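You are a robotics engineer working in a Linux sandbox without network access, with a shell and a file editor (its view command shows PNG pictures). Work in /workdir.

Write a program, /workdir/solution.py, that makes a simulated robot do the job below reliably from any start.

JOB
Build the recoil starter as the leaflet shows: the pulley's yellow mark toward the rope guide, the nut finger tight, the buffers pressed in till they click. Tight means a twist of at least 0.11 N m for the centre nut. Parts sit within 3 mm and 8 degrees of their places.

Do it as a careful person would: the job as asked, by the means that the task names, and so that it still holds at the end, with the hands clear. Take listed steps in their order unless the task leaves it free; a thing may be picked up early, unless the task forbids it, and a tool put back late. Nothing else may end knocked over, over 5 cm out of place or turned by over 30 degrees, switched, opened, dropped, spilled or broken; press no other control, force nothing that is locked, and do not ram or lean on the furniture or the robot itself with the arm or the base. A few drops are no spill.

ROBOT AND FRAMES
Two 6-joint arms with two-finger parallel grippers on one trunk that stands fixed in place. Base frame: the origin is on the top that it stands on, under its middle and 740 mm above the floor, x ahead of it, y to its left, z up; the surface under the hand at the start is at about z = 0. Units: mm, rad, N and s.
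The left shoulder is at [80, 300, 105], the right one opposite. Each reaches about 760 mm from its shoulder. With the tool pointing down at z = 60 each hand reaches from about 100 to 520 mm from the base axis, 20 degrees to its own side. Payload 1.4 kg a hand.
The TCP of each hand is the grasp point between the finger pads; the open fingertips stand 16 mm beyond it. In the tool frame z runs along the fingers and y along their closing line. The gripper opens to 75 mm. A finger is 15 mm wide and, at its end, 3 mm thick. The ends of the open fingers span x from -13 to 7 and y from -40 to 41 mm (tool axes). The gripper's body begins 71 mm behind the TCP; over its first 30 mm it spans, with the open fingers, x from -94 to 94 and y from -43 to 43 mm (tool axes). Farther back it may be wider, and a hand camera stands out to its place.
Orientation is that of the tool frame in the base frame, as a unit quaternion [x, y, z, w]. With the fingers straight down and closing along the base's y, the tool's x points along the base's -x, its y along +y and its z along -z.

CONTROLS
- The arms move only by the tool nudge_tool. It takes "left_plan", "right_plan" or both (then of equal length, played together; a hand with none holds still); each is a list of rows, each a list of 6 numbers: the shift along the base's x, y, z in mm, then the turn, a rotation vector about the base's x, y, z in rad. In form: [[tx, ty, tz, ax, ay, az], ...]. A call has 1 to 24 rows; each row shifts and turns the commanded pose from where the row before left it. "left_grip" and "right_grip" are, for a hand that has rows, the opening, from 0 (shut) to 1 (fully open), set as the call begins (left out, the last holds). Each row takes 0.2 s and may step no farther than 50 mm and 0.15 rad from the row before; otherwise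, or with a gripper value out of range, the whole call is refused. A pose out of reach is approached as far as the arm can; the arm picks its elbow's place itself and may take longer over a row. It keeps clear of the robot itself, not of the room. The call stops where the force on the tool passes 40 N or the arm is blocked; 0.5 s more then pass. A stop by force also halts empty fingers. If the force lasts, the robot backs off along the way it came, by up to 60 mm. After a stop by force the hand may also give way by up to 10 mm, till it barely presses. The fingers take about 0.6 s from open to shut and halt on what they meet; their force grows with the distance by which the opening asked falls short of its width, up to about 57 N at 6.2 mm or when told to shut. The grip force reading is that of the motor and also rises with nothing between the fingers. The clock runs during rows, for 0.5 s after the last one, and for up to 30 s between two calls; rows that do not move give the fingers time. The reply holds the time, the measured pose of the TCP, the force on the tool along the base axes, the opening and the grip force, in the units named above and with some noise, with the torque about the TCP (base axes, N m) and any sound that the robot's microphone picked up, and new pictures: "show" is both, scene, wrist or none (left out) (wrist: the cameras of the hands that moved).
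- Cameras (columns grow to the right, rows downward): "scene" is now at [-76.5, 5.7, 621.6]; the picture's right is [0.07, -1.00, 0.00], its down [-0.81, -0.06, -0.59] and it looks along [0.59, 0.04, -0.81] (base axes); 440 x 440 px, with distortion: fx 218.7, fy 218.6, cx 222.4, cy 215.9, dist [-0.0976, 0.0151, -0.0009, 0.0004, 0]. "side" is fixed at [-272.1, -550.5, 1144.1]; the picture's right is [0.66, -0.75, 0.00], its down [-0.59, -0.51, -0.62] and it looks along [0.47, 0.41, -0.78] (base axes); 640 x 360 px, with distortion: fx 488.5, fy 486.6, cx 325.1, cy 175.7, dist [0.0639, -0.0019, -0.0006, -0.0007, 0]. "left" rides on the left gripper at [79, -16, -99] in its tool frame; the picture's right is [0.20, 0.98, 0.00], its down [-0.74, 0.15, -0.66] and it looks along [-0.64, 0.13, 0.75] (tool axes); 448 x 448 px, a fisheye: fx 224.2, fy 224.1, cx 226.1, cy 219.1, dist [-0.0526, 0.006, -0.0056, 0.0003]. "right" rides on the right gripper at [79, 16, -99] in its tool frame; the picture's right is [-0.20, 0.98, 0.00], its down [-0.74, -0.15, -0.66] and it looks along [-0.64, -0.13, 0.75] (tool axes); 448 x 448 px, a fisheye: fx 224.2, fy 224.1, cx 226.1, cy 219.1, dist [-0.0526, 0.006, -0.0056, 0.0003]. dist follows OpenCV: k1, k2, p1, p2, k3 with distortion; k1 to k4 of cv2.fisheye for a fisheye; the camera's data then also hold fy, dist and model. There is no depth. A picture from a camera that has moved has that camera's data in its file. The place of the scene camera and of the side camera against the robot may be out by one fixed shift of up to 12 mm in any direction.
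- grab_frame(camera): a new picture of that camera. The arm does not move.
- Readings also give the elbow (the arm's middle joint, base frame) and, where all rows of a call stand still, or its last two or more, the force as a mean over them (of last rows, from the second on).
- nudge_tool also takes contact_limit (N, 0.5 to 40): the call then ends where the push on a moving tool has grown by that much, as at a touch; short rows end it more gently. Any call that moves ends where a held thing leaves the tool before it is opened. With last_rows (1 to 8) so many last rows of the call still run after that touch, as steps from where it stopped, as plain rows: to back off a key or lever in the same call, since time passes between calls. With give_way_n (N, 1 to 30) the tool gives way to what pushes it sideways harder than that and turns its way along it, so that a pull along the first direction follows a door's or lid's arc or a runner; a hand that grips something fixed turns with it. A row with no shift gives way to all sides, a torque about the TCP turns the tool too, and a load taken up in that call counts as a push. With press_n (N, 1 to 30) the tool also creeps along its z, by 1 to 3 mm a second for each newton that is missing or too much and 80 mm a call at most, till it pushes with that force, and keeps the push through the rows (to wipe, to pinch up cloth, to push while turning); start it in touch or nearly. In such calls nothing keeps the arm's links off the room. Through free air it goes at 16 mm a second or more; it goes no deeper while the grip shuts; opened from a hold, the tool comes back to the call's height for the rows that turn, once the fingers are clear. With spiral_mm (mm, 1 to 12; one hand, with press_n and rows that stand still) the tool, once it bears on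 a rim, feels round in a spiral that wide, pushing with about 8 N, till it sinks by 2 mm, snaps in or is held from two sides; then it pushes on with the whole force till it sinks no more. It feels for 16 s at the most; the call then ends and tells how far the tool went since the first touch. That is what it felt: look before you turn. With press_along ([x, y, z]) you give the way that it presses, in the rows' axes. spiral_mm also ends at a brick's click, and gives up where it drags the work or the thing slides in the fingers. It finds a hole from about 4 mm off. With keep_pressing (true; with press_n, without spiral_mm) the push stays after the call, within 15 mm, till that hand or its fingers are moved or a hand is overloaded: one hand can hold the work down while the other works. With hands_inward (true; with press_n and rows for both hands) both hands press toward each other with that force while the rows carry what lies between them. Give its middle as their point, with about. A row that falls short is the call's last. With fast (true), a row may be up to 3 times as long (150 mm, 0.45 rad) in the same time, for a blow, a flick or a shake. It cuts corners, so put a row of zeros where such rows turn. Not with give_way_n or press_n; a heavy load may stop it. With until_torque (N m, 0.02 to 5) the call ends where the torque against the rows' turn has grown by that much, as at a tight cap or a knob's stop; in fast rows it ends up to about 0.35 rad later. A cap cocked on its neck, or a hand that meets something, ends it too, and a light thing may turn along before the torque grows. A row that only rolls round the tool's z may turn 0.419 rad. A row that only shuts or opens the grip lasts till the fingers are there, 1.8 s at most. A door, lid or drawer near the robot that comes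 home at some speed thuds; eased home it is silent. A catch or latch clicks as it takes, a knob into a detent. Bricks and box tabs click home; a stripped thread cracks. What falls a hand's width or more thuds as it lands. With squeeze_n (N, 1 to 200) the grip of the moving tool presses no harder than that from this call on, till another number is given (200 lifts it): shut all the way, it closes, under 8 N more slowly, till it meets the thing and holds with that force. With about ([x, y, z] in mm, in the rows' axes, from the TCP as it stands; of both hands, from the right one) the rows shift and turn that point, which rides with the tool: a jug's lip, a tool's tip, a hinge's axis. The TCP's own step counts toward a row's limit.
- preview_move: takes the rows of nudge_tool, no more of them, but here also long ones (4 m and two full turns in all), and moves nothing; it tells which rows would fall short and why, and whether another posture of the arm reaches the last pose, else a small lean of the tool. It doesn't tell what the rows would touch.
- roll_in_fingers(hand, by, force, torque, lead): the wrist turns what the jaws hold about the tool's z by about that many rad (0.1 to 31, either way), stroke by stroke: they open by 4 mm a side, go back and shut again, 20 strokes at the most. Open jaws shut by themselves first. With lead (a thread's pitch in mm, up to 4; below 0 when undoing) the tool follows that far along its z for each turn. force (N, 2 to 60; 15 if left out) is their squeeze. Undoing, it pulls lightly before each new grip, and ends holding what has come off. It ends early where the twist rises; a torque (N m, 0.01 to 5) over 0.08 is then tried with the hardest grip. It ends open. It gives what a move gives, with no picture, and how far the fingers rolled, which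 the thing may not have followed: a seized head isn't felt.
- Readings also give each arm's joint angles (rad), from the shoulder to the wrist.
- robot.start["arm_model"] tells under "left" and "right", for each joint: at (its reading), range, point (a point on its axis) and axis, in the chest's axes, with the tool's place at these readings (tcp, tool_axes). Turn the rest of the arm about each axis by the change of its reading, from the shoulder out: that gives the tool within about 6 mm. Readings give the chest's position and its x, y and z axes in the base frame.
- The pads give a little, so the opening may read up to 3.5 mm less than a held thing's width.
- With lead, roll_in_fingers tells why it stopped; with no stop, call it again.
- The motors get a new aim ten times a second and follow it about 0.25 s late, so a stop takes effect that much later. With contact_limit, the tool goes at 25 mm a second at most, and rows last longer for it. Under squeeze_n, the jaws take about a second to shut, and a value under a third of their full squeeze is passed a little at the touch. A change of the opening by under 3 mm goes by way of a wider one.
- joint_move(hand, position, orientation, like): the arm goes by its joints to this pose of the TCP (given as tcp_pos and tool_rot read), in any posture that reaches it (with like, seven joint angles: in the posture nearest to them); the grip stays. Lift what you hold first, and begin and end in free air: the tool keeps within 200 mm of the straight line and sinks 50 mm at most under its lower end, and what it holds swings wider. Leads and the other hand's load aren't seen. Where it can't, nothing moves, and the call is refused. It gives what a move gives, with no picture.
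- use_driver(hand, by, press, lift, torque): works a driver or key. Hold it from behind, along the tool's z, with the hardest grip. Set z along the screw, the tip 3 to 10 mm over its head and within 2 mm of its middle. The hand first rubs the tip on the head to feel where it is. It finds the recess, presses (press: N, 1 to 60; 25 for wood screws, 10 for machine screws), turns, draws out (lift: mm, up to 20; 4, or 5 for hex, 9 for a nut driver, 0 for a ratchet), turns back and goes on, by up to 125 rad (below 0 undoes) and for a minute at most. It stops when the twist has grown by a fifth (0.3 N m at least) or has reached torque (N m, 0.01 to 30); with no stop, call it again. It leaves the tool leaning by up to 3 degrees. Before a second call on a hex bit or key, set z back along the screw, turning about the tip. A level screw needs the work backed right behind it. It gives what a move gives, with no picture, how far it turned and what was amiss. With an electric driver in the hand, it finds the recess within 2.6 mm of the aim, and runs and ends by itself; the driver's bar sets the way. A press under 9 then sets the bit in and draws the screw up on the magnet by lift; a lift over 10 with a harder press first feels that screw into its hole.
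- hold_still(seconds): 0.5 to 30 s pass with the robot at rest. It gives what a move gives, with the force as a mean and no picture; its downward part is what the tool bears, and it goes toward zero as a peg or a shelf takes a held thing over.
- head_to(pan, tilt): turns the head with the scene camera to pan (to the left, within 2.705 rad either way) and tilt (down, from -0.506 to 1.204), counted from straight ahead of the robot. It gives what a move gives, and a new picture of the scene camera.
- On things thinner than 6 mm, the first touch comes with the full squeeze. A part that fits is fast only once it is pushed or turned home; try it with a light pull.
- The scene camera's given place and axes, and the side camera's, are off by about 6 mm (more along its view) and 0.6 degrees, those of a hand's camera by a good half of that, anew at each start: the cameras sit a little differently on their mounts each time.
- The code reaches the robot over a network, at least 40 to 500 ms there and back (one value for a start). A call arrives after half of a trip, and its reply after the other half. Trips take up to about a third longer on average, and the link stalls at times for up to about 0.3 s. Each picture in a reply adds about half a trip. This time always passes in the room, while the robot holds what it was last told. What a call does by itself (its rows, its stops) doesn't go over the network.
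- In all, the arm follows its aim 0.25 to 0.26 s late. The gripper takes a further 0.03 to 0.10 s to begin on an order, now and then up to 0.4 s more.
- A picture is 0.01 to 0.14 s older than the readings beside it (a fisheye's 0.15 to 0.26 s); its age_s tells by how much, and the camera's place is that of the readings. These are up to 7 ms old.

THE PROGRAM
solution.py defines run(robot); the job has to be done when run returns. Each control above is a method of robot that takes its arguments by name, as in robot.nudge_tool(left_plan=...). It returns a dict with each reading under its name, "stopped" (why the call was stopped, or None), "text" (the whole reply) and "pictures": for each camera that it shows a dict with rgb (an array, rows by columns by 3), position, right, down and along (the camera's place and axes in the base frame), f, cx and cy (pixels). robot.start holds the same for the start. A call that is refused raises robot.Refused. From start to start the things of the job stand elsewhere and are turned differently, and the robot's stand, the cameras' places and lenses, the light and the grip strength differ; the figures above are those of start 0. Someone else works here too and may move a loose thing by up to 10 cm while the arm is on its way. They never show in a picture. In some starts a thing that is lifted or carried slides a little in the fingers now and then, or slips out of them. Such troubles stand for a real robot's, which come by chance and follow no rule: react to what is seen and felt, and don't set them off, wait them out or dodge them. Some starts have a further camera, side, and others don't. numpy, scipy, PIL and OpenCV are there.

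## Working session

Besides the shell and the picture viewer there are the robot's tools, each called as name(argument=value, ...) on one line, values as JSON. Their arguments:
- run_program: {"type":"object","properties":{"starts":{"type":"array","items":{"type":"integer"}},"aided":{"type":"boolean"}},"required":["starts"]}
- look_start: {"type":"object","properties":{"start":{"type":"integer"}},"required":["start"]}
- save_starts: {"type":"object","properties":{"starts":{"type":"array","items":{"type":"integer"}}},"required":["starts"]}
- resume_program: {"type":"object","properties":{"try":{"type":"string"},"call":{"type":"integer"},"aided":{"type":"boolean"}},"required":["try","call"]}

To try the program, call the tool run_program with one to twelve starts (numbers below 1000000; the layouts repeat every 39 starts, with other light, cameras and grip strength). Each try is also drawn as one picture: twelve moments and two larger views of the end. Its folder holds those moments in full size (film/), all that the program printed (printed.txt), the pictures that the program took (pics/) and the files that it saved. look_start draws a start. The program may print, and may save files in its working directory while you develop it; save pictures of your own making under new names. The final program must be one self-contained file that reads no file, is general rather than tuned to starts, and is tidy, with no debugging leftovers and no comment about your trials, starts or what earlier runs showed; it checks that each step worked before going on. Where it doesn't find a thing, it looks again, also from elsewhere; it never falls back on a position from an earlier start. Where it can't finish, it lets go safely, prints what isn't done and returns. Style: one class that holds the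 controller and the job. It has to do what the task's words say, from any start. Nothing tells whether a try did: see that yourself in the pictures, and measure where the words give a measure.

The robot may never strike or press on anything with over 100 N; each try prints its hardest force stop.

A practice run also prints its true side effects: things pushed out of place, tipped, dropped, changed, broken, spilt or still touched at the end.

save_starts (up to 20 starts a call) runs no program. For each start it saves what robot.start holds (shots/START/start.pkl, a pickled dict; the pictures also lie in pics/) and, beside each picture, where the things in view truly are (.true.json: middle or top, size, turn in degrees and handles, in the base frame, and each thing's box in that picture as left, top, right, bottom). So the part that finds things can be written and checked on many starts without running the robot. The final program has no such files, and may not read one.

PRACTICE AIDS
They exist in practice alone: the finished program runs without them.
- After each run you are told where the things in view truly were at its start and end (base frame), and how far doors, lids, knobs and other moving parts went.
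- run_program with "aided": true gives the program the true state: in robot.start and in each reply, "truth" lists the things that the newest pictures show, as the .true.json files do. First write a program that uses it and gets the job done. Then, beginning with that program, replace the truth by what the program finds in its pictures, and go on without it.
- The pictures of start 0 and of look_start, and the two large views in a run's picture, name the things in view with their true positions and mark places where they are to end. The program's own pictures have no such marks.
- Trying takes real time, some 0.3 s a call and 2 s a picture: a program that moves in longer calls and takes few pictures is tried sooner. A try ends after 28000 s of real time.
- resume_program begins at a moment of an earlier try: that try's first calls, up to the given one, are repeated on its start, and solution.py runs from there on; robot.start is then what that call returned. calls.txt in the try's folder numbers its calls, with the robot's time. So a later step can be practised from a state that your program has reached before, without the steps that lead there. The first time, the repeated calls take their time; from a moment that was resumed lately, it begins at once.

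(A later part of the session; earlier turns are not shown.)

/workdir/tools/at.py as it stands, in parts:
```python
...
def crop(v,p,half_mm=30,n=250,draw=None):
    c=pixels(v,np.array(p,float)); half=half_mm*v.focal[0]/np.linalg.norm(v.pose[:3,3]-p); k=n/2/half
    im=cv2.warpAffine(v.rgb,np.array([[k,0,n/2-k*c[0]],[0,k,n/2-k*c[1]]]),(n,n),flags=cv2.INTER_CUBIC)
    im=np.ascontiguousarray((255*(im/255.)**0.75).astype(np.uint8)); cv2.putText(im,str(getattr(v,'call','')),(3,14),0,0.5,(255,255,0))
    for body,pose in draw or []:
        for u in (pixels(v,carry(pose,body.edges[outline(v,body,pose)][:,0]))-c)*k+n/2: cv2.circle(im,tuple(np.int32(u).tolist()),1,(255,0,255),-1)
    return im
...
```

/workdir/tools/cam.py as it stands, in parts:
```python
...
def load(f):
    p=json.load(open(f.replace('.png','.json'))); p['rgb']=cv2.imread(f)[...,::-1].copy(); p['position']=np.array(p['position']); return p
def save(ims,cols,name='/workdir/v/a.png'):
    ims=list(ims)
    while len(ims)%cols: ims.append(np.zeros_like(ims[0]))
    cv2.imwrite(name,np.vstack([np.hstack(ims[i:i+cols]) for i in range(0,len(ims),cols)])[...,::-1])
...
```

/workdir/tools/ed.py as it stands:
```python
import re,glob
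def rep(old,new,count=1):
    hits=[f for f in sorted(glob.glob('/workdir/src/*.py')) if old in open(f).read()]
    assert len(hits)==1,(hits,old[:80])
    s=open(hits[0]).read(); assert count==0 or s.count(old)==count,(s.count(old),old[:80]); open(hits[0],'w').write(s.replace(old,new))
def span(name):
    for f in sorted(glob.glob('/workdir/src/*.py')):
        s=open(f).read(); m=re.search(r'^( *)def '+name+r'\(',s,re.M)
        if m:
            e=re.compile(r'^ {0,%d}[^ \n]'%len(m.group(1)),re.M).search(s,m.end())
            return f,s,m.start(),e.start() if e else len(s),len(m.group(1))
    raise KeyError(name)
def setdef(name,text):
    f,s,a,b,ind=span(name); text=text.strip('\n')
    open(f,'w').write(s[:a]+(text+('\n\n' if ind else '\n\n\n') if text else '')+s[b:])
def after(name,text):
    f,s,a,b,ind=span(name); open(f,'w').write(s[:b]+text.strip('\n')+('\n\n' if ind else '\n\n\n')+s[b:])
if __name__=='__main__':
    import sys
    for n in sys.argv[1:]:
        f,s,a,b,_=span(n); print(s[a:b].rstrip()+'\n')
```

run_program(starts=[300,301,302,303,304,305,306,307,308,309,310,311], aided=false)

```text
start 300: the program ran to its end; ended at 2502 s after 1338 calls; force stops 0; side effects: none; picture: runs/050_start300/film.png
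truly, at the start (base frame, mm): spring cassette middle [254.0, 430.0, 6.0], turned -7.0 degrees; spring cover disc middle [259.0, 254.0, 19.0], turned -125.0 degrees; rope pulley middle [479.0, 161.0, 13.0], turned 6.0 degrees; pawl middle [130.0, 49.0, 4.0], turned -96.0 degrees; pawl middle [189.0, 125.0, 4.0], turned -79.0 degrees; pawl retainer middle [456.0, 327.0, 6.0], turned 119.0 degrees; rope guide middle [162.0, 277.0, 9.0], turned -29.0 degrees; air baffle middle [439.0, -198.0, 13.0], turned 10.0 degrees; centre nut middle [379.0, -156.0, 17.0], turned 136.0 degrees; corner buffer middle [463.0, 74.0, 11.0], turned 151.0 degrees; corner buffer middle [199.0, -18.0, 11.0], turned -164.0 degrees; corner buffer middle [400.0, -84.0, 11.0], turned 139.0 degrees; corner buffer middle [33.0, -75.0, 11.0], turned 162.0 degrees; base gasket middle [450.0, -410.0, 19.0], turned -90.0 degrees; shim board middle [259.0, 254.0, 9.0], turned -125.0 degrees; cylinder barrel middle [255.0, -378.0, 30.0], turned -90.0 degrees
truly, at the end (base frame, mm): spring cassette middle [340.0, 87.0, 28.0], turned -91.0 degrees; spring cover disc middle [340.0, 90.0, 34.0], turned -102.0 degrees; rope pulley middle [340.0, 90.0, 48.0], turned -78.0 degrees; pawl middle [296.0, 131.0, 26.0], turned 14.0 degrees; pawl middle [350.0, 75.0, 58.0], turned -80.0 degrees; friction bush middle [392.0, -155.0, 5.0], turned -112.0 degrees; pawl retainer middle [456.0, 327.0, 6.0], turned 119.0 degrees; rope guide middle [162.0, 277.0, 9.0], turned -29.0 degrees; air baffle middle [439.0, -198.0, 13.0], turned 10.0 degrees; centre nut middle [379.0, -156.0, 17.0], turned 136.0 degrees; corner buffer middle [463.0, 74.0, 11.0], turned 151.0 degrees; corner buffer middle [196.0, -18.0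, 11.0], turned -169.0 degrees; corner buffer middle [400.0, -84.0, 11.0], turned 139.0 degrees; corner buffer middle [33.0, -75.0, 11.0], turned 162.0 degrees; cylinder barrel middle [255.0, -378.0, 30.0], turned -90.0 degrees; new piston middle [250.0, -470.0, 18.0], turned -90.0 degrees
Not finished: something is in the hand's way. Still to be fitted: pawl, bush, retainer, nut, guide, baffle, buffer.

start 301: the program ran to its end; ended at 1828 s after 1077 calls; force stops 0; side effects: none; picture: runs/050_start301/film.png
truly, at the start (base frame, mm): spring cassette middle [132.0, -124.0, 6.0], turned 137.0 degrees; spring cover disc middle [248.0, 14.0, 19.0], turned -118.0 degrees; rope pulley middle [366.0, 136.0, 13.0], turned 107.0 degrees; pawl middle [425.0, -327.0, 4.0], turned 81.0 degrees; pawl middle [331.0, -539.0, 4.0], turned 114.0 degrees; friction bush middle [468.0, -319.0, 5.0], turned -66.0 degrees; pawl retainer middle [134.0, 130.0, 6.0], turned 147.0 degrees; rope guide middle [204.0, 114.0, 9.0], turned -138.0 degrees; air baffle middle [453.0, -441.0, 8.0], turned -92.0 degrees; centre nut middle [245.0, -201.0, 6.0], turned 140.0 degrees; corner buffer middle [229.0, -131.0, 11.0], turned -93.0 degrees; corner buffer middle [256.0, -542.0, 11.0], turned 121.0 degrees; corner buffer middle [111.0, -468.0, 11.0], turned -102.0 degrees; corner buffer middle [476.0, -228.0, 11.0], turned -68.0 degrees; starter parts board middle [275.0, -385.0, 12.0], turned -90.0 degrees; starter leaflet middle [629.0, -99.0, 133.0], turned -86.0 degrees
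truly, at the end (base frame, mm): rope pulley middle [340.0, -160.0, 48.0], turned -89.0 degrees; pawl middle [346.0, -177.0, 58.0], turned -88.0 degrees; pawl middle [334.0, -144.0, 58.0], turned 92.0 degrees; friction bush middle [340.0, -160.0, 62.0], turned -32.0 degrees; pawl retainer middle [340.0, -160.0, 73.0], turned -68.0 degrees; rope guide middle [276.0, -160.0, 43.0], turned -90.0 degrees; air baffle middle [341.0, -159.0, 60.0], turned -90.0 degrees; centre nut middle [340.0, -160.0, 85.0], turned 137.0 degrees; corner buffer middle [288.0, -212.0, 56.0], turned 79.0 degrees; corner buffer middle [392.0, -108.0, 56.0], turned -156.0 degrees; corner buffer middle [392.0, -212.0, 56.0], turned -15.0 degrees; corner buffer middle [288.0, -108.0, 56.0], turned 152.0 degrees; starter parts board middle [275.0, -385.0, 12.0], turned -90.0 degrees; cylinder barrel middle [255.0, -628.0, 30.0], turned -90.0 degrees; red tape gun middle [149.0, 654.0, 29.0], turned 10.0 degrees; new piston middle [250.0, -720.0, 18.0], turned -90.0 degrees

start 302: the program ran to its end; ended at 445 s after 241 calls; force stops 6, the hardest at 43 N; side effects: none; picture: runs/050_start302/film.png
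truly, at the start (base frame, mm): spring cassette middle [118.0, -46.0, 6.0], turned -8.0 degrees; spring cover disc middle [260.0, 105.0, 19.0], turned -90.0 degrees; rope pulley middle [158.0, 174.0, 13.0], turned 167.0 degrees; pawl middle [475.0, -27.0, 4.0], turned -47.0 degrees; pawl middle [162.0, -164.0, 4.0], turned 120.0 degrees; friction bush middle [521.0, -309.0, 5.0], turned -23.0 degrees; pawl retainer middle [191.0, -125.0, 6.0], turned -90.0 degrees; rope guide middle [391.0, 129.0, 9.0], turned 21.0 degrees; air baffle middle [472.0, -392.0, 8.0], turned 70.0 degrees; centre nut middle [437.0, -283.0, 6.0], turned 44.0 degrees; corner buffer middle [231.0, 9.0, 11.0], turned 60.0 degrees; corner buffer middle [503.0, -140.0, 11.0], turned -157.0 degrees; corner buffer middle [258.0, -406.0, 11.0], turned 95.0 degrees; corner buffer middle [231.0, -56.0, 11.0], turned -170.0 degrees; starter parts board middle [275.0, -285.0, 12.0], turned -90.0 degrees; shim board middle [260.0, 105.0, 9.0], turned -90.0 degrees
truly, at the end (base frame, mm): spring cassette middle [339.0, -64.0, 28.0], turned -90.0 degrees; spring cover disc middle [340.0, -60.0, 34.0], turned -106.0 degrees; rope pulley middle [158.0, 174.0, 13.0], turned 167.0 degrees; pawl middle [475.0, -27.0, 4.0], turned -47.0 degrees; pawl middle [162.0, -164.0, 4.0], turned 120.0 degrees; friction bush middle [521.0, -309.0, 5.0], turned -23.0 degrees; pawl retainer middle [191.0, -125.0, 6.0], turned -90.0 degrees; rope guide middle [391.0, 129.0, 9.0], turned 21.0 degrees; air baffle middle [472.0, -392.0, 8.0], turned 70.0 degrees; centre nut middle [437.0, -283.0, 6.0], turned 44.0 degrees; corner buffer middle [231.0, 9.0, 11.0], turned 60.0 degrees; corner buffer middle [503.0, -140.0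, 11.0], turned -157.0 degrees; corner buffer middle [258.0, -406.0, 11.0], turned 95.0 degrees; corner buffer middle [231.0, -56.0, 11.0], turned -170.0 degrees; shim board middle [260.0, 105.0, 9.0], turned -90.0 degrees; starter parts board middle [275.0, -285.0, 12.0], turned -90.0 degrees
Not finished: the hand cannot be freed. Still to be fitted: disc, pulley, pawl, bush, retainer, nut, guide, baffle, buffer.

start 303: the program ran to its end; ended at 2122 s after 1309 calls; force stops 0; side effects: none; picture: runs/050_start303/film.png
truly, at the start (base frame, mm): spring cassette middle [241.0, 365.0, 6.0], turned -27.0 degrees; spring cover disc middle [368.0, 263.0, 19.0], turned -61.0 degrees; rope pulley middle [416.0, 413.0, 13.0], turned 38.0 degrees; pawl middle [236.0, 3.0, 4.0], turned 139.0 degrees; pawl middle [424.0, -86.0, 4.0], turned 130.0 degrees; friction bush middle [346.0, -129.0, 5.0], turned -52.0 degrees; pawl retainer middle [128.0, 134.0, 6.0], turned 65.0 degrees; rope guide middle [183.0, 197.0, 9.0], turned 19.0 degrees; air baffle middle [443.0, -207.0, 8.0], turned -108.0 degrees; centre nut middle [409.0, -254.0, 10.0], turned 43.0 degrees; corner buffer middle [270.0, 231.0, 11.0], turned 99.0 degrees; corner buffer middle [466.0, 42.0, 11.0], turned 98.0 degrees; corner buffer middle [214.0, 62.0, 11.0], turned -104.0 degrees; corner buffer middle [182.0, -191.0, 11.0], turned 114.0 degrees; shim board middle [368.0, 263.0, 9.0], turned -61.0 degrees; base gasket middle [450.0, -460.0, 19.0], turned -90.0 degrees
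truly, at the end (base frame, mm): spring cassette middle [340.0, 37.0, 28.0], turned -91.0 degrees; spring cover disc middle [340.0, 40.0, 34.0], turned 120.0 degrees; rope pulley middle [340.0, 40.0, 48.0], turned -90.0 degrees; pawl middle [333.0, 57.0, 58.0], turned 88.0 degrees; pawl middle [346.0, 24.0, 58.0], turned -88.0 degrees; friction bush middle [340.0, 40.0, 62.0], turned 35.0 degrees; pawl retainer middle [340.0, 40.0, 73.0], turned -63.0 degrees; rope guide middle [276.0, 40.0, 43.0], turned -89.0 degrees; air baffle middle [341.0, 40.0, 60.0], turned -90.0 degrees; centre nut middle [340.0, 40.0, 85.0], turned -127.0 degrees; corner buffer middle [392.0, 92.0, 56.0], turned 151.0 degrees; corner buffer middle [288.0, 92.0, 56.0], turned -132.0 degrees; corner buffer middle [288.0, -12.0, 56.0], turned -111.0 degrees; corner buffer middle [392.0, -12.0, 56.0], turned -47.0 degrees; cylinder barrel middle [255.0, -428.0, 30.0], turned -90.0 degrees; new piston middle [250.0, -520.0, 18.0], turned -90.0 degrees

start 304: the program ran to its end; ended at 2113 s after 1236 calls; force stops 0; side effects: none; picture: runs/050_start304/film.png
truly, at the start (base frame, mm): spring cassette middle [154.0, 228.0, 6.0], turned 119.0 degrees; spring cover disc middle [126.0, 114.0, 19.0], turned -73.0 degrees; rope pulley middle [326.0, 355.0, 13.0], turned 178.0 degrees; pawl middle [424.0, 47.0, 4.0], turned 1.0 degrees; pawl middle [113.0, -105.0, 4.0], turned -46.0 degrees; friction bush middle [194.0, -89.0, 9.0], turned 0.0 degrees; pawl retainer middle [392.0, -59.0, 6.0], turned -67.0 degrees; rope guide middle [352.0, 187.0, 9.0], turned 112.0 degrees; air baffle middle [394.0, -205.0, 8.0], turned -174.0 degrees; centre nut middle [350.0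, -262.0, 8.0], turned 166.0 degrees; corner buffer middle [410.0, -377.0, 11.0], turned 152.0 degrees; corner buffer middle [203.0, -313.0, 11.0], turned -52.0 degrees; corner buffer middle [449.0, -62.0, 11.0], turned 106.0 degrees; corner buffer middle [150.0, -15.0, 11.0], turned 28.0 degrees; base gasket middle [400.0, -460.0, 19.0], turned -90.0 degrees; starter parts board middle [225.0, -185.0, 12.0], turned -90.0 degrees
truly, at the end (base frame, mm): spring cassette middle [290.0, 36.0, 28.0], turned -88.0 degrees; spring cover disc middle [290.0, 40.0, 34.0], turned 149.0 degrees; rope pulley middle [290.0, 40.0, 48.0], turned -90.0 degrees; pawl middle [296.0, 23.0, 58.0], turned -88.0 degrees; pawl middle [284.0, 56.0, 58.0], turned 88.0 degrees; friction bush middle [290.0, 40.0, 62.0], turned 127.0 degrees; pawl retainer middle [290.0, 41.0, 73.0], turned -70.0 degrees; rope guide middle [226.0, 40.0, 43.0], turned 91.0 degrees; air baffle middle [289.0, 40.0, 60.0], turned 180.0 degrees; centre nut middle [290.0, 40.0, 85.0], turned 117.0 degrees; corner buffer middle [238.0, -12.0, 56.0], turned 23.0 degrees; corner buffer middle [342.0, -12.0, 56.0], turned -164.0 degrees; corner buffer middle [238.0, 92.0, 56.0], turned 84.0 degrees; corner buffer middle [342.0, 92.0, 56.0], turned -171.0 degrees; cylinder barrel middle [205.0, -428.0, 30.0], turned -90.0 degrees; new piston middle [200.0, -520.0, 18.0], turned -90.0 degrees

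start 305: the program ran to its end; ended at 2296 s after 1383 calls; force stops 0; side effects: none; picture: runs/050_start305/film.png
truly, at the start (base frame, mm): spring cassette middle [359.0, 345.0, 6.0], turned -44.0 degrees; spring cover disc middle [178.0, 263.0, 19.0], turned -71.0 degrees; rope pulley middle [177.0, 157.0, 13.0], turned 4.0 degrees; pawl middle [141.0, -163.0, 4.0], turned 38.0 degrees; pawl middle [149.0, 48.0, 4.0], turned -92.0 degrees; friction bush middle [478.0, -154.0, 20.0], turned -78.0 degrees; pawl retainer middle [482.0, 404.0, 6.0], turned -98.0 degrees; rope guide middle [196.0, 411.0, 9.0], turned 10.0 degrees; air baffle middle [498.0, -196.0, 8.0], turned 49.0 degrees; centre nut middle [245.0, 41.0, 7.0], turned 91.0 degrees; corner buffer middle [179.0, -211.0, 11.0], turned 68.0 degrees; corner buffer middle [472.0, -51.0, 11.0], turned 35.0 degrees; corner buffer middle [121.0, -79.0, 11.0], turned -129.0 degrees; corner buffer middle [480.0, 152.0, 11.0], turned -79.0 degrees; base gasket middle [450.0, -360.0, 19.0], turned -90.0 degrees; gasket board middle [450.0, -405.0, 9.0], turned -90.0 degrees
truly, at the end (base frame, mm): spring cassette middle [340.0, 136.0, 28.0], turned -91.0 degrees; spring cover disc middle [340.0, 140.0, 34.0], turned -38.0 degrees; rope pulley middle [340.0, 140.0, 48.0], turned -93.0 degrees; pawl middle [334.0, 156.0, 58.0], turned 89.0 degrees; pawl middle [345.0, 122.0, 58.0], turned -91.0 degrees; pawl retainer middle [340.0, 140.0, 73.0], turned -148.0 degrees; rope guide middle [276.0, 140.0, 43.0], turned -89.0 degrees; air baffle middle [340.0, 140.0, 60.0], turned -90.0 degrees; centre nut middle [340.0, 140.0, 85.0], turned 121.0 degrees; corner buffer middle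 [288.0, 192.0, 56.0], turned 96.0 degrees; corner buffer middle [392.0, 88.0, 56.0], turned 82.0 degrees; corner buffer middle [392.0, 192.0, 56.0], turned -67.0 degrees; corner buffer middle [288.0, 88.0, 56.0], turned 59.0 degrees; new piston middle [250.0, -420.0, 18.0], turned -90.0 degrees; piston pin middle [245.0, -492.0, 16.0], turned -90.0 degrees; cylinder barrel middle [255.0, -328.0, 30.0], turned -90.0 degrees

start 306: the program ran to its end; ended at 2213 s after 1090 calls; force stops 0; side effects: none; picture: runs/050_start306/film.png
truly, at the start (base frame, mm): spring cassette middle [104.0, 139.0, 6.0], turned 95.0 degrees; spring cover disc middle [295.0, 235.0, 19.0], turned -88.0 degrees; rope pulley middle [368.0, 417.0, 13.0], turned 118.0 degrees; pawl middle [390.0, -18.0, 4.0], turned -47.0 degrees; pawl middle [222.0, -5.0, 4.0], turned 36.0 degrees; friction bush middle [257.0, 117.0, 5.0], turned -180.0 degrees; pawl retainer middle [183.0, 164.0, 6.0], turned 95.0 degrees; rope guide middle [405.0, 247.0, 9.0], turned 147.0 degrees; air baffle middle [437.0, -148.0, 8.0], turned -87.0 degrees; centre nut middle [194.0, -16.0, 6.0], turned 12.0 degrees; corner buffer middle [455.0, 229.0, 11.0], turned 57.0 degrees; corner buffer middle [387.0, -279.0, 11.0], turned 45.0 degrees; corner buffer middle [178.0, 106.0, 11.0], turned -65.0 degrees; corner buffer middle [217.0, -275.0, 11.0], turned 101.0 degrees; shim board middle [295.0, 235.0, 9.0], turned -88.0 degrees; base gasket middle [450.0, -410.0, 19.0], turned -90.0 degrees
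truly, at the end (base frame, mm): spring cassette middle [340.0, 87.0, 28.0], turned -90.0 degrees; spring cover disc middle [340.0, 90.0, 34.0], turned -40.0 degrees; rope pulley middle [340.0, 90.0, 48.0], turned -92.0 degrees; pawl middle [334.0, 107.0, 58.0], turned 87.0 degrees; pawl middle [345.0, 73.0, 58.0], turned -89.0 degrees; friction bush middle [340.0, 90.0, 62.0], turned -56.0 degrees; pawl retainer middle [340.0, 90.0, 73.0], turned -110.0 degrees; rope guide middle [276.0, 90.0, 43.0], turned 90.0 degrees; air baffle middle [340.0, 90.0, 60.0], turned -90.0 degrees; centre nut middle [340.0, 90.0, 85.0], turned -50.0 degrees; corner buffer middle [288.0, 142.0, 56.0], turned 40.0 degrees; corner buffer middle [392.0, 38.0, 56.0], turned 103.0 degrees; corner buffer middle [288.0, 38.0, 56.0], turned -100.0 degrees; corner buffer middle [392.0, 142.0, 56.0], turned 127.0 degrees; cylinder barrel middle [255.0, -378.0, 30.0], turned -90.0 degrees; new piston middle [250.0, -470.0, 18.0], turned -90.0 degrees

start 307: the program ran to its end; ended at 5388 s after 3081 calls; force stops 0; side effects: none; picture: runs/050_start307/film.png
truly, at the start (base frame, mm): spring cassette middle [176.0, 207.0, 6.0], turned 113.0 degrees; spring cover disc middle [119.0, 7.0, 19.0], turned -114.0 degrees; rope pulley middle [330.0, 116.0, 13.0], turned 97.0 degrees; pawl middle [406.0, -49.0, 4.0], turned -8.0 degrees; pawl middle [96.0, -65.0, 4.0], turned -100.0 degrees; friction bush middle [282.0, -439.0, 5.0], turned -176.0 degrees; pawl retainer middle [407.0, -12.0, 6.0], turned 41.0 degrees; rope guide middle [432.0, -118.0, 9.0], turned -37.0 degrees; air baffle middle [404.0, -320.0, 8.0], turned -79.0 degrees; centre nut middle [201.0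, -100.0, 6.0], turned -75.0 degrees; corner buffer middle [186.0, -224.0, 11.0], turned -153.0 degrees; corner buffer middle [204.0, 7.0, 11.0], turned -5.0 degrees; corner buffer middle [401.0, -190.0, 11.0], turned -108.0 degrees; corner buffer middle [129.0, -298.0, 11.0], turned 88.0 degrees; starter parts board middle [225.0, -335.0, 12.0], turned -90.0 degrees; starter leaflet middle [597.0, -136.0, 133.0], turned -90.0 degrees
truly, at the end (base frame, mm): spring cassette middle [290.0, -114.0, 28.0], turned -90.0 degrees; spring cover disc middle [290.0, -110.0, 34.0], turned -72.0 degrees; rope pulley middle [290.0, -110.0, 48.0], turned -88.0 degrees; pawl middle [297.0, -127.0, 58.0], turned -89.0 degrees; pawl middle [283.0, -93.0, 58.0], turned 93.0 degrees; friction bush middle [290.0, -110.0, 62.0], turned -165.0 degrees; pawl retainer middle [290.0, -110.0, 73.0], turned -117.0 degrees; rope guide middle [226.0, -110.0, 43.0], turned -91.0 degrees; air baffle middle [289.0, -109.0, 60.0], turned 0.0 degrees; centre nut middle [290.0, -110.0, 85.0], turned 127.0 degrees; corner buffer middle [238.0, -162.0, 56.0], turned 40.0 degrees; corner buffer middle [238.0, -58.0, 56.0], turned 41.0 degrees; corner buffer middle [342.0, -162.0, 56.0], turned 169.0 degrees; corner buffer middle [129.0, -298.0, 11.0], turned 88.0 degrees; starter parts board middle [225.0, -335.0, 12.0], turned -90.0 degrees; cylinder barrel middle [205.0, -578.0, 30.0], turned -90.0 degrees
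Not finished: no buffer is to be found. Still to be fitted: buffer.

start 308: the program ran to its end; ended at 2802 s after 1513 calls; force stops 1, the hardest at 40 N; side effects: shim board tipped; picture: runs/050_start308/film.png
truly, at the start (base frame, mm): spring cassette middle [170.0, 392.0, 6.0], turned 42.0 degrees; spring cover disc middle [242.0, 289.0, 19.0], turned -94.0 degrees; rope pulley middle [466.0, 433.0, 13.0], turned -30.0 degrees; pawl middle [400.0, 31.0, 4.0], turned -41.0 degrees; pawl middle [332.0, 285.0, 4.0], turned 49.0 degrees; friction bush middle [450.0, -66.0, 8.0], turned -58.0 degrees; pawl retainer middle [420.0, 285.0, 6.0], turned -51.0 degrees; rope guide middle [159.0, 278.0, 9.0], turned -9.0 degrees; air baffle middle [447.0, -124.0, 8.0], turned -79.0 degrees; centre nut middle [413.0, -178.0, 10.0], turned 160.0 degrees; corner buffer middle [502.0, 83.0, 11.0], turned 96.0 degrees; corner buffer middle [160.0, 116.0, 11.0], turned 148.0 degrees; corner buffer middle [426.0, 161.0, 11.0], turned 138.0 degrees; corner buffer middle [164.0, -74.0, 11.0], turned 89.0 degrees; base gasket middle [450.0, -360.0, 19.0], turned -90.0 degrees; gasket board middle [450.0, -405.0, 9.0], turned -90.0 degrees
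truly, at the end (base frame, mm): spring cassette middle [340.0, 137.0, 28.0], turned -90.0 degrees; spring cover disc middle [238.0, 197.0, 1.0], turned 125.0 degrees; rope pulley middle [340.0, 140.0, 46.0], turned -89.0 degrees; pawl middle [334.0, 157.0, 57.0], turned 91.0 degrees; pawl middle [346.0, 124.0, 57.0], turned -87.0 degrees; friction bush middle [340.0, 140.0, 61.0], turned -36.0 degrees; pawl retainer middle [340.0, 140.0, 73.0], turned -60.0 degrees; rope guide middle [276.0, 140.0, 43.0], turned -88.0 degrees; air baffle middle [340.0, 140.0, 60.0], turned -89.0 degrees; centre nut middle [340.0, 140.0, 85.0], turned -88.0 degrees; corner buffer middle [288.0, 192.0, 56.0], turned 58.0 degrees; corner buffer middle [392.0, 192.0, 56.0], turned -54.0 degrees; corner buffer middle [288.0, 88.0, 56.0], turned 7.0 degrees; corner buffer middle [392.0, 88.0, 56.0], turned 103.0 degrees; new piston middle [250.0, -420.0, 18.0], turned -90.0 degrees; piston pin middle [245.0, -492.0, 16.0], turned -90.0 degrees

start 309: the program ran to its end; ended at 2335 s after 1126 calls; force stops 0; side effects: none; picture: runs/050_start309/film.png
truly, at the start (base frame, mm): spring cassette middle [378.0, 123.0, 6.0], turned -41.0 degrees; spring cover disc middle [232.0, 135.0, 19.0], turned -125.0 degrees; rope pulley middle [506.0, 225.0, 13.0], turned -135.0 degrees; pawl middle [398.0, -148.0, 4.0], turned -119.0 degrees; pawl middle [277.0, -499.0, 4.0], turned -20.0 degrees; friction bush middle [270.0, -363.0, 23.0], turned 126.0 degrees; pawl retainer middle [148.0, -75.0, 6.0], turned 95.0 degrees; rope guide middle [425.0, -47.0, 9.0], turned -156.0 degrees; air baffle middle [374.0, -363.0, 8.0], turned -7.0 degrees; centre nut middle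 [394.0, -369.0, 6.0], turned -111.0 degrees; corner buffer middle [312.0, 42.0, 11.0], turned 112.0 degrees; corner buffer middle [144.0, 113.0, 11.0], turned -84.0 degrees; corner buffer middle [125.0, -147.0, 11.0], turned 73.0 degrees; corner buffer middle [125.0, -196.0, 11.0], turned -47.0 degrees; starter parts board middle [225.0, -285.0, 12.0], turned -90.0 degrees; starter leaflet middle [584.0, -138.0, 133.0], turned -94.0 degrees
truly, at the end (base frame, mm): spring cassette middle [290.0, -63.0, 28.0], turned -90.0 degrees; spring cover disc middle [290.0, -60.0, 34.0], turned -157.0 degrees; rope pulley middle [290.0, -60.0, 48.0], turned -91.0 degrees; pawl middle [296.0, -77.0, 58.0], turned -87.0 degrees; pawl middle [284.0, -44.0, 58.0], turned 92.0 degrees; friction bush middle [290.0, -60.0, 62.0], turned 56.0 degrees; pawl retainer middle [290.0, -61.0, 73.0], turned -129.0 degrees; rope guide middle [226.0, -60.0, 43.0], turned -90.0 degrees; air baffle middle [290.0, -60.0, 60.0], turned 0.0 degrees; centre nut middle [290.0, -60.0, 85.0], turned -179.0 degrees; corner buffer middle [342.0, -112.0, 56.0], turned -24.0 degrees; corner buffer middle [342.0, -8.0, 56.0], turned -107.0 degrees; corner buffer middle [238.0, -112.0, 56.0], turned -96.0 degrees; corner buffer middle [238.0, -8.0, 56.0], turned 134.0 degrees; cylinder barrel middle [205.0, -528.0, 30.0], turned -90.0 degrees; starter parts board middle [225.0, -285.0, 12.0], turned -90.0 degrees

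start 310: the program ran to its end; ended at 1073 s after 585 calls; force stops 0; side effects: recoil pawl1 is still touched; picture: runs/050_start310/film.png
truly, at the start (base frame, mm): spring cassette middle [158.0, 95.0, 6.0], turned -128.0 degrees; spring cover disc middle [224.0, 256.0, 19.0], turned -114.0 degrees; rope pulley middle [223.0, 363.0, 13.0], turned 179.0 degrees; pawl middle [73.0, -153.0, 4.0], turned 50.0 degrees; pawl middle [132.0, 194.0, 4.0], turned 89.0 degrees; friction bush middle [396.0, -81.0, 5.0], turned 19.0 degrees; pawl retainer middle [408.0, 242.0, 6.0], turned 100.0 degrees; rope guide middle [407.0, 39.0, 9.0], turned 143.0 degrees; air baffle middle [376.0, -273.0, 8.0], turned -87.0 degrees; centre nut middle [228.0, -70.0, 24.0], turned -25.0 degrees; corner buffer middle [158.0, 8.0, 11.0], turned -96.0 degrees; corner buffer middle [433.0, 160.0, 11.0], turned 13.0 degrees; corner buffer middle [305.0, -44.0, 11.0], turned 85.0 degrees; corner buffer middle [399.0, 19.0, 11.0], turned -31.0 degrees; base gasket middle [400.0, -410.0, 19.0], turned -90.0 degrees; gasket board middle [400.0, -455.0, 9.0], turned -90.0 degrees
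truly, at the end (base frame, mm): spring cassette middle [290.0, 87.0, 28.0], turned -91.0 degrees; spring cover disc middle [290.0, 90.0, 34.0], turned 34.0 degrees; rope pulley middle [290.0, 90.0, 48.0], turned -92.0 degrees; pawl middle [73.0, -153.0, 4.0], turned 50.0 degrees; pawl middle [214.0, 423.0, 143.0], turned -147.0 degrees; friction bush middle [396.0, -81.0, 5.0], turned 19.0 degrees; pawl retainer middle [408.0, 242.0, 6.0], turned 100.0 degrees; rope guide middle [407.0, 39.0, 9.0], turned 143.0 degrees; air baffle middle [376.0, -273.0, 8.0], turned -87.0 degrees; centre nut middle [228.0, -70.0, 24.0], turned -25.0 degrees; corner buffer middle [158.0, 8.0, 11.0], turned -96.0 degrees; corner buffer middle [433.0, 160.0, 11.0], turned 13.0 degrees; corner buffer middle [305.0, -44.0, 11.0], turned 85.0 degrees; corner buffer middle [399.0, 19.0, 11.0], turned -31.0 degrees; cylinder barrel middle [205.0, -378.0, 30.0], turned -90.0 degrees; new piston middle [200.0, -470.0, 18.0], turned -90.0 degrees
Not finished: the hand cannot be freed. Still to be fitted: pawl, bush, retainer, nut, guide, baffle, buffer.

start 311: the program ran to its end; ended at 3379 s after 1695 calls; force stops 0; side effects: none; picture: runs/050_start311/film.png
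truly, at the start (base frame, mm): spring cassette middle [165.0, -36.0, 6.0], turned 121.0 degrees; spring cover disc middle [286.0, 154.0, 19.0], turned -103.0 degrees; rope pulley middle [318.0, 289.0, 13.0], turned 150.0 degrees; pawl middle [196.0, -99.0, 4.0], turned -171.0 degrees; pawl middle [179.0, -239.0, 4.0], turned -122.0 degrees; friction bush middle [350.0, -339.0, 5.0], turned 147.0 degrees; pawl retainer middle [487.0, 130.0, 6.0], turned -150.0 degrees; rope guide middle [392.0, 164.0, 9.0], turned 29.0 degrees; air baffle middle [462.0, -190.0, 8.0], turned -5.0 degrees; centre nut middle [408.0, -107.0, 6.0], turned 49.0 degrees; corner buffer middle [427.0, -49.0, 11.0], turned -116.0 degrees; corner buffer middle [115.0, -144.0, 11.0], turned -136.0 degrees; corner buffer middle [503.0, -74.0, 11.0], turned -92.0 degrees; corner buffer middle [295.0, -374.0, 11.0], turned -89.0 degrees; starter parts board middle [275.0, -235.0, 12.0], turned -90.0 degrees; shim board middle [286.0, 154.0, 9.0], turned -103.0 degrees
truly, at the end (base frame, mm): spring cassette middle [340.0, -13.0, 28.0], turned -91.0 degrees; spring cover disc middle [340.0, -10.0, 34.0], turned -39.0 degrees; rope pulley middle [340.0, -10.0, 48.0], turned -91.0 degrees; pawl middle [334.0, 7.0, 58.0], turned 93.0 degrees; pawl middle [346.0, -26.0, 58.0], turned -89.0 degrees; friction bush middle [340.0, -10.0, 62.0], turned 122.0 degrees; pawl retainer middle [340.0, -10.0, 73.0], turned -171.0 degrees; rope guide middle [276.0, -10.0, 43.0], turned -89.0 degrees; air baffle middle [340.0, -10.0, 60.0], turned -1.0 degrees; centre nut middle [340.0, -10.0, 85.0], turned -2.0 degrees; corner buffer middle [288.0, 42.0, 56.0], turned 63.0 degrees; corner buffer middle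 [392.0, 42.0, 56.0], turned -81.0 degrees; corner buffer middle [288.0, -62.0, 56.0], turned 148.0 degrees; corner buffer middle [392.0, -62.0, 56.0], turned 116.0 degrees; cylinder barrel middle [255.0, -478.0, 30.0], turned -90.0 degrees; new piston middle [250.0, -570.0, 18.0], turned -90.0 degrees
```

```bash
cd /workdir; ls runs/050_start302; ls runs/050_start302/pics | tail -8; tail -50 runs/050_start302/calls.txt | awk '{printf "%s:%s:%s ",$1,$2,substr($4,1,1)}'; cat runs/050_start302/pics/$(ls runs/050_start302/pics | grep json | tail -1) | head -c 900
```

```text
calls.txt
film
film.png
pics
printed.txt
solution.py
226_left.json
226_left.png
231_left.json
231_left.png
241_right.json
241_right.png
252_right.json
252_right.png
192:345.6:g 193:346.1:p 194:351.6:n 195:353.2:n 196:354.3:n 197:354.6:g 198:355.9:p 199:360.5:n 200:360.8:p 201:361.2:p 202:361.6:p 203:367.2:n 204:371.5:n 205:372.7:n 206:372.9:g 207:374.5:n 208:375.9:n 209:377.1:n 210:378.5:n 211:380.5:n 212:382.1:n 213:382.5:p 214:385.9:n 215:387.1:n 216:387.3:g 217:388.8:n 218:390.0:n 219:391.1:n 220:392.5:n 221:393.9:n 222:395.2:n 223:396.4:n 224:397.6:n 225:398.8:n 226:399.9:n 227:401.1:n 228:402.2:n 229:403.4:n 230:404.5:n 231:406.6:n 232:409.0:n 233:411.2:p 234:413.7:n 235:416.3:n 236:420.3:p 237:421.9:n 238:424.4:n 239:430.9:n 240:437.4:n 241:444.5:n {"position": [392.9, -120.6, 205.9], "right": [-0.7098, -0.7041, -0.018], "down": [-0.5183, 0.5049, 0.6903], "along": [-0.4769, 0.4993, -0.7234], "f": 224.2, "cx": 226.1, "cy": 219.1, "fy": 224.1, "dist": [-0.0526, 0.006, -0.0056, 0.0003], "model": "fisheye", "age_s": 0.201}
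```

View /workdir/runs/050_start302/film.png

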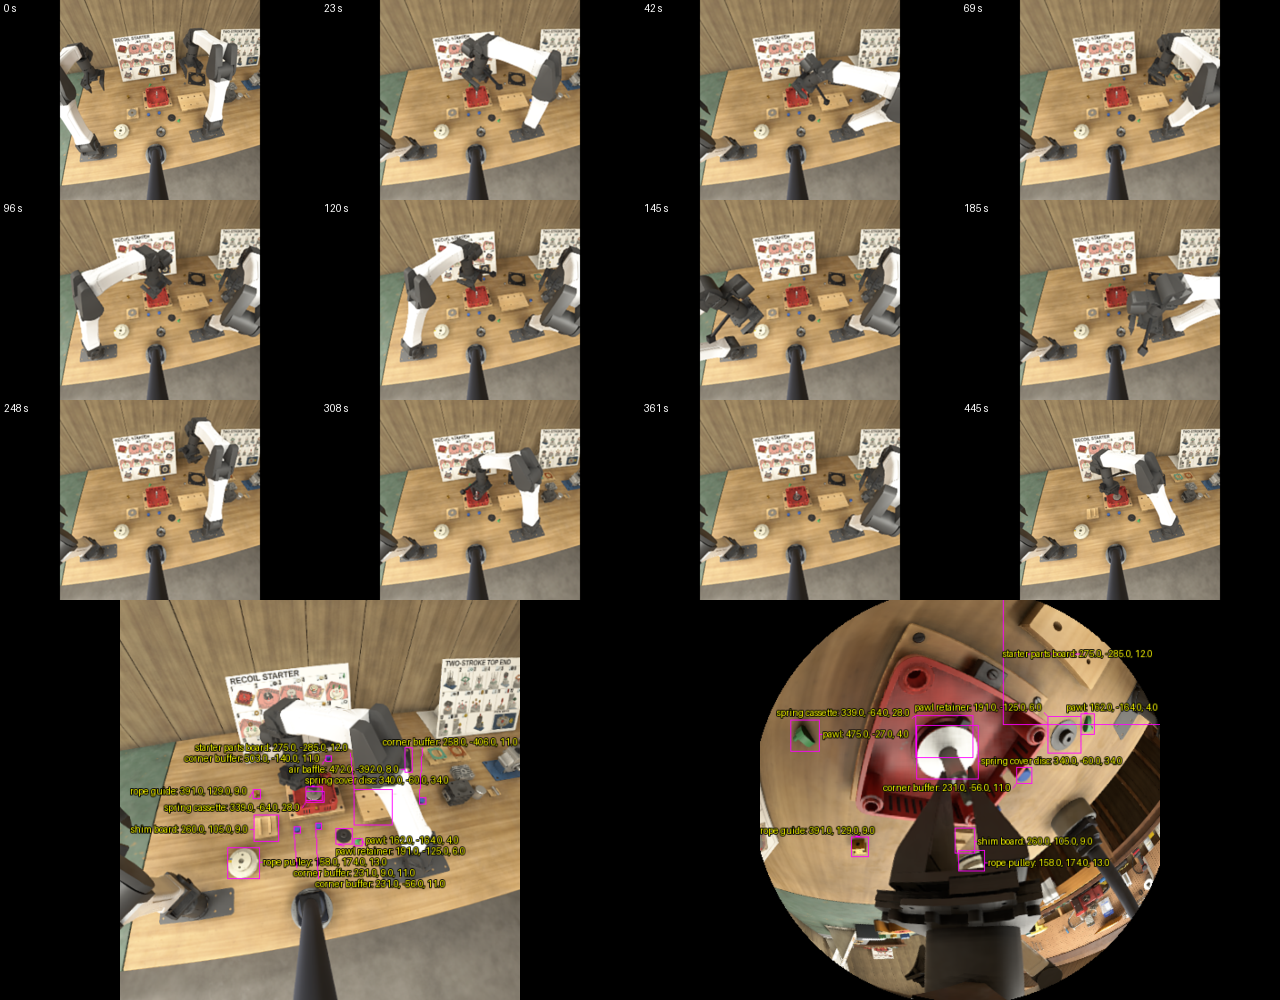

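```bash
cd /workdir && cat > tools/sheet.py <<'EOF'
import sys,glob,os,json
from PIL import Image,ImageDraw
d='/workdir/runs/%03d_start%s/pics/'%(int(sys.argv[1]),sys.argv[2]); lo,hi=int(sys.argv[3]),int(sys.argv[4]); S=int(os.environ.get('S',224)); C=int(os.environ.get('C',6)); K=int(os.environ.get('K',70))
fs=sorted(glob.glob(d+'*.png'),key=lambda p:int(os.path.basename(p).split('_')[0]))
fs=[f for f in fs if lo<=int(os.path.basename(f).split('_')[0])<=hi][:int(os.environ.get('N',24))]
im=Image.new('RGB',(S*C,S*((len(fs)+C-1)//C)))
for i,f in enumerate(fs):
    t=Image.open(f).convert('RGB').crop((K,K,448-K,448-K)).resize((S,S),Image.LANCZOS); ImageDraw.Draw(t).text((2,2),os.path.basename(f)[:-4]+' '+str([round(x) for x in json.load(open(f[:-3]+'json'))['position']]),fill='yellow'); im.paste(t,(i%C*S,i//C*S))
im.save('/workdir/v/a.png')
EOF
tail -150 runs/050_start310/calls.txt | awk '{printf "%s",substr($4,1,1)}'; echo; tail -32 runs/050_start310/calls.txt | awk '{printf "%s:%s:%s ",$1,$2,substr($4,1,1)}'; ls runs/050_start310/pics | grep png | sort -n | tail -24 | tr '\n' ' '; ./py tools/sheet.py 50 310 $(ls runs/050_start310/pics | grep png | sort -n | tail -24 | head -1 | cut -d_ -f1) 9999
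```

```text
nnnnnnpnnngpnngpnnngnpppnnnngnnnnnpnnngnnnnnnnnnnnnngnnnnnnnnnnnnnnngnnnnnnnnnnnnnnngnnnnnnnnnnnnnnnngnnnnnnnnnnnnngnnnnnnnnnnnnnnnnnngnnnnnnnnnnnnpnn
554:1025.3:n 555:1026.5:n 556:1027.7:n 557:1029.0:n 558:1030.4:n 559:1031.6:n 560:1032.8:n 561:1034.7:n 562:1036.1:n 563:1037.3:n 564:1038.6:n 565:1040.0:n 566:1041.2:n 567:1042.5:n 568:1044.3:n 569:1045.5:n 570:1045.9:g 571:1047.9:n 572:1049.1:n 573:1050.5:n 574:1051.8:n 575:1053.0:n 576:1054.8:n 577:1056.9:n 578:1058.3:n 579:1059.8:n 580:1061.3:n 581:1062.8:n 582:1064.3:n 583:1064.9:p 584:1070.5:n 585:1072.4:n 380_left.png 387_left.png 397_left.png 410_left.png 415_left.png 425_right.png 447_left.png 453_left.png 457_left.png 461_left.png 466_left.png 475_left.png 485_left.png 497_left.png 501_left.png 506_left.png 516_left.png 526_left.png 540_left.png 557_left.png 573_left.png 591_left.png 605_left.png 625_left.png 
```

View /workdir/v/a.png

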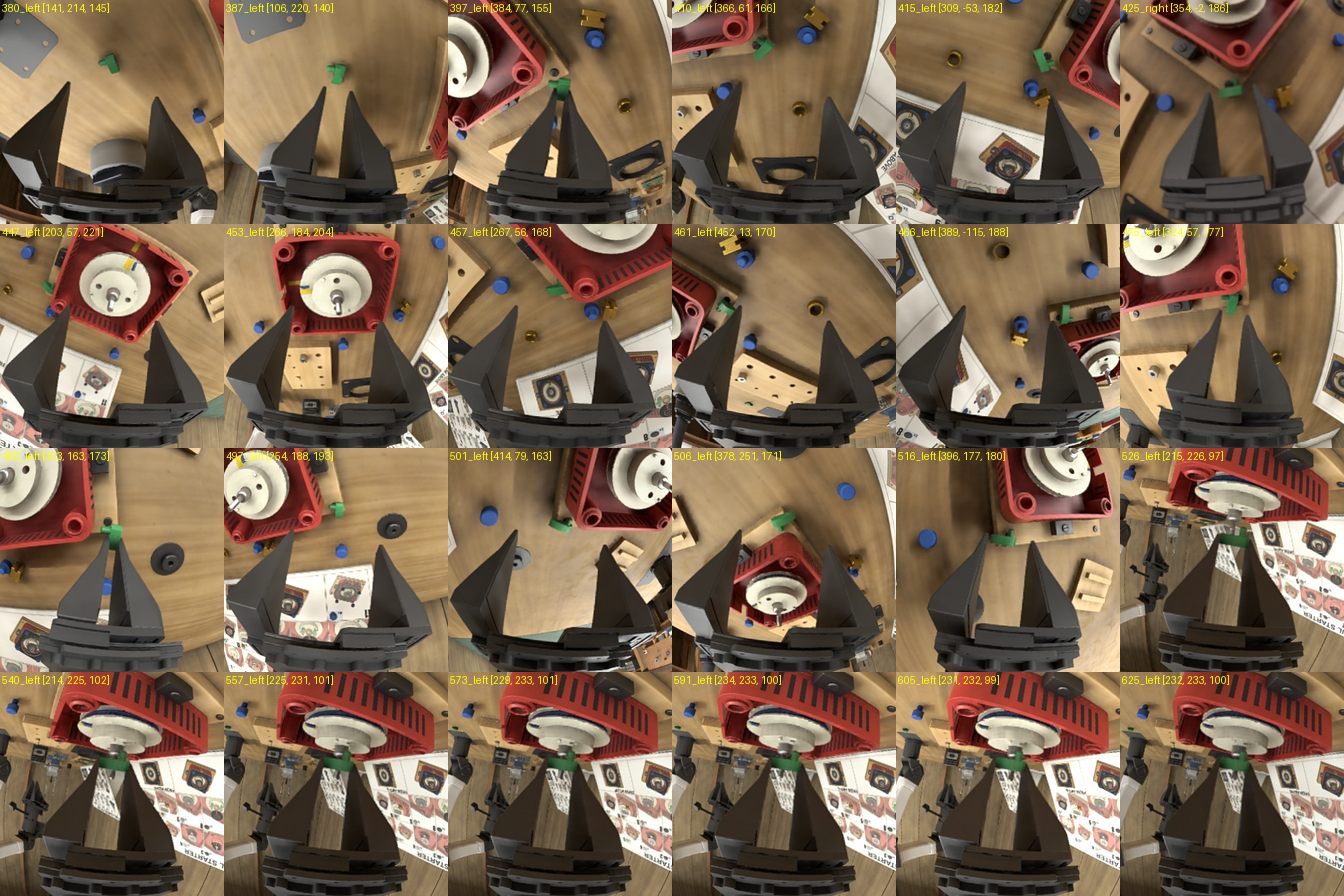

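```bash
cd /workdir && grep -n "FEET\|\"arm base\"" src/*.py | cut -c1-220; ./py tools/ed.py arm_base; ls runs/050_start308/pics | grep png | sort -n | awk -F_ '$1>215 && $1<400' | tr '\n' ' '; ./py tools/sheet.py 50 308 222 400
```

```text
src/e_room.py:20:    "arm base": [box(39, 103, 0, 4), drum(36, 0, 70), drum(42, 60, 170)],
src/e_room.py:38:FEET = np.zeros(3), *map(arm_base, HANDS)
src/m_control.py:136:        things += [(BULK["arm base"], shift(*arm_base(h)[:2] + self.error[h][10:12])) for h in HANDS] + self.clutter
src/m_control.py:437:        found = [(COLUMN, shift(*foot[:2])) for foot in FEET]
src/m_control.py:450:        if (nearest(self.fitted(kind)) < 12 or self.suspect(kind, point) or min(apart(foot, point) for foot in FEET) < 60
def arm_base(hand):
    return np.array([60.0, 300.0 * SIDE[hand], 105.0])

222_left.png 228_left.png 232_left.png 238_left.png 244_left.png 266_left.png 271_left.png 278_left.png 282_left.png 287_left.png 291_left.png 296_left.png 300_left.png 304_left.png 308_left.png 314_left.png 319_left.png 324_left.png 328_left.png 332_left.png 339_left.png 343_left.png 348_left.png 353_left.png 357_left.png 362_left.png 367_left.png 372_left.png 376_left.png 380_left.png 384_left.png 388_left.png 393_left.png 398_left.png 
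```

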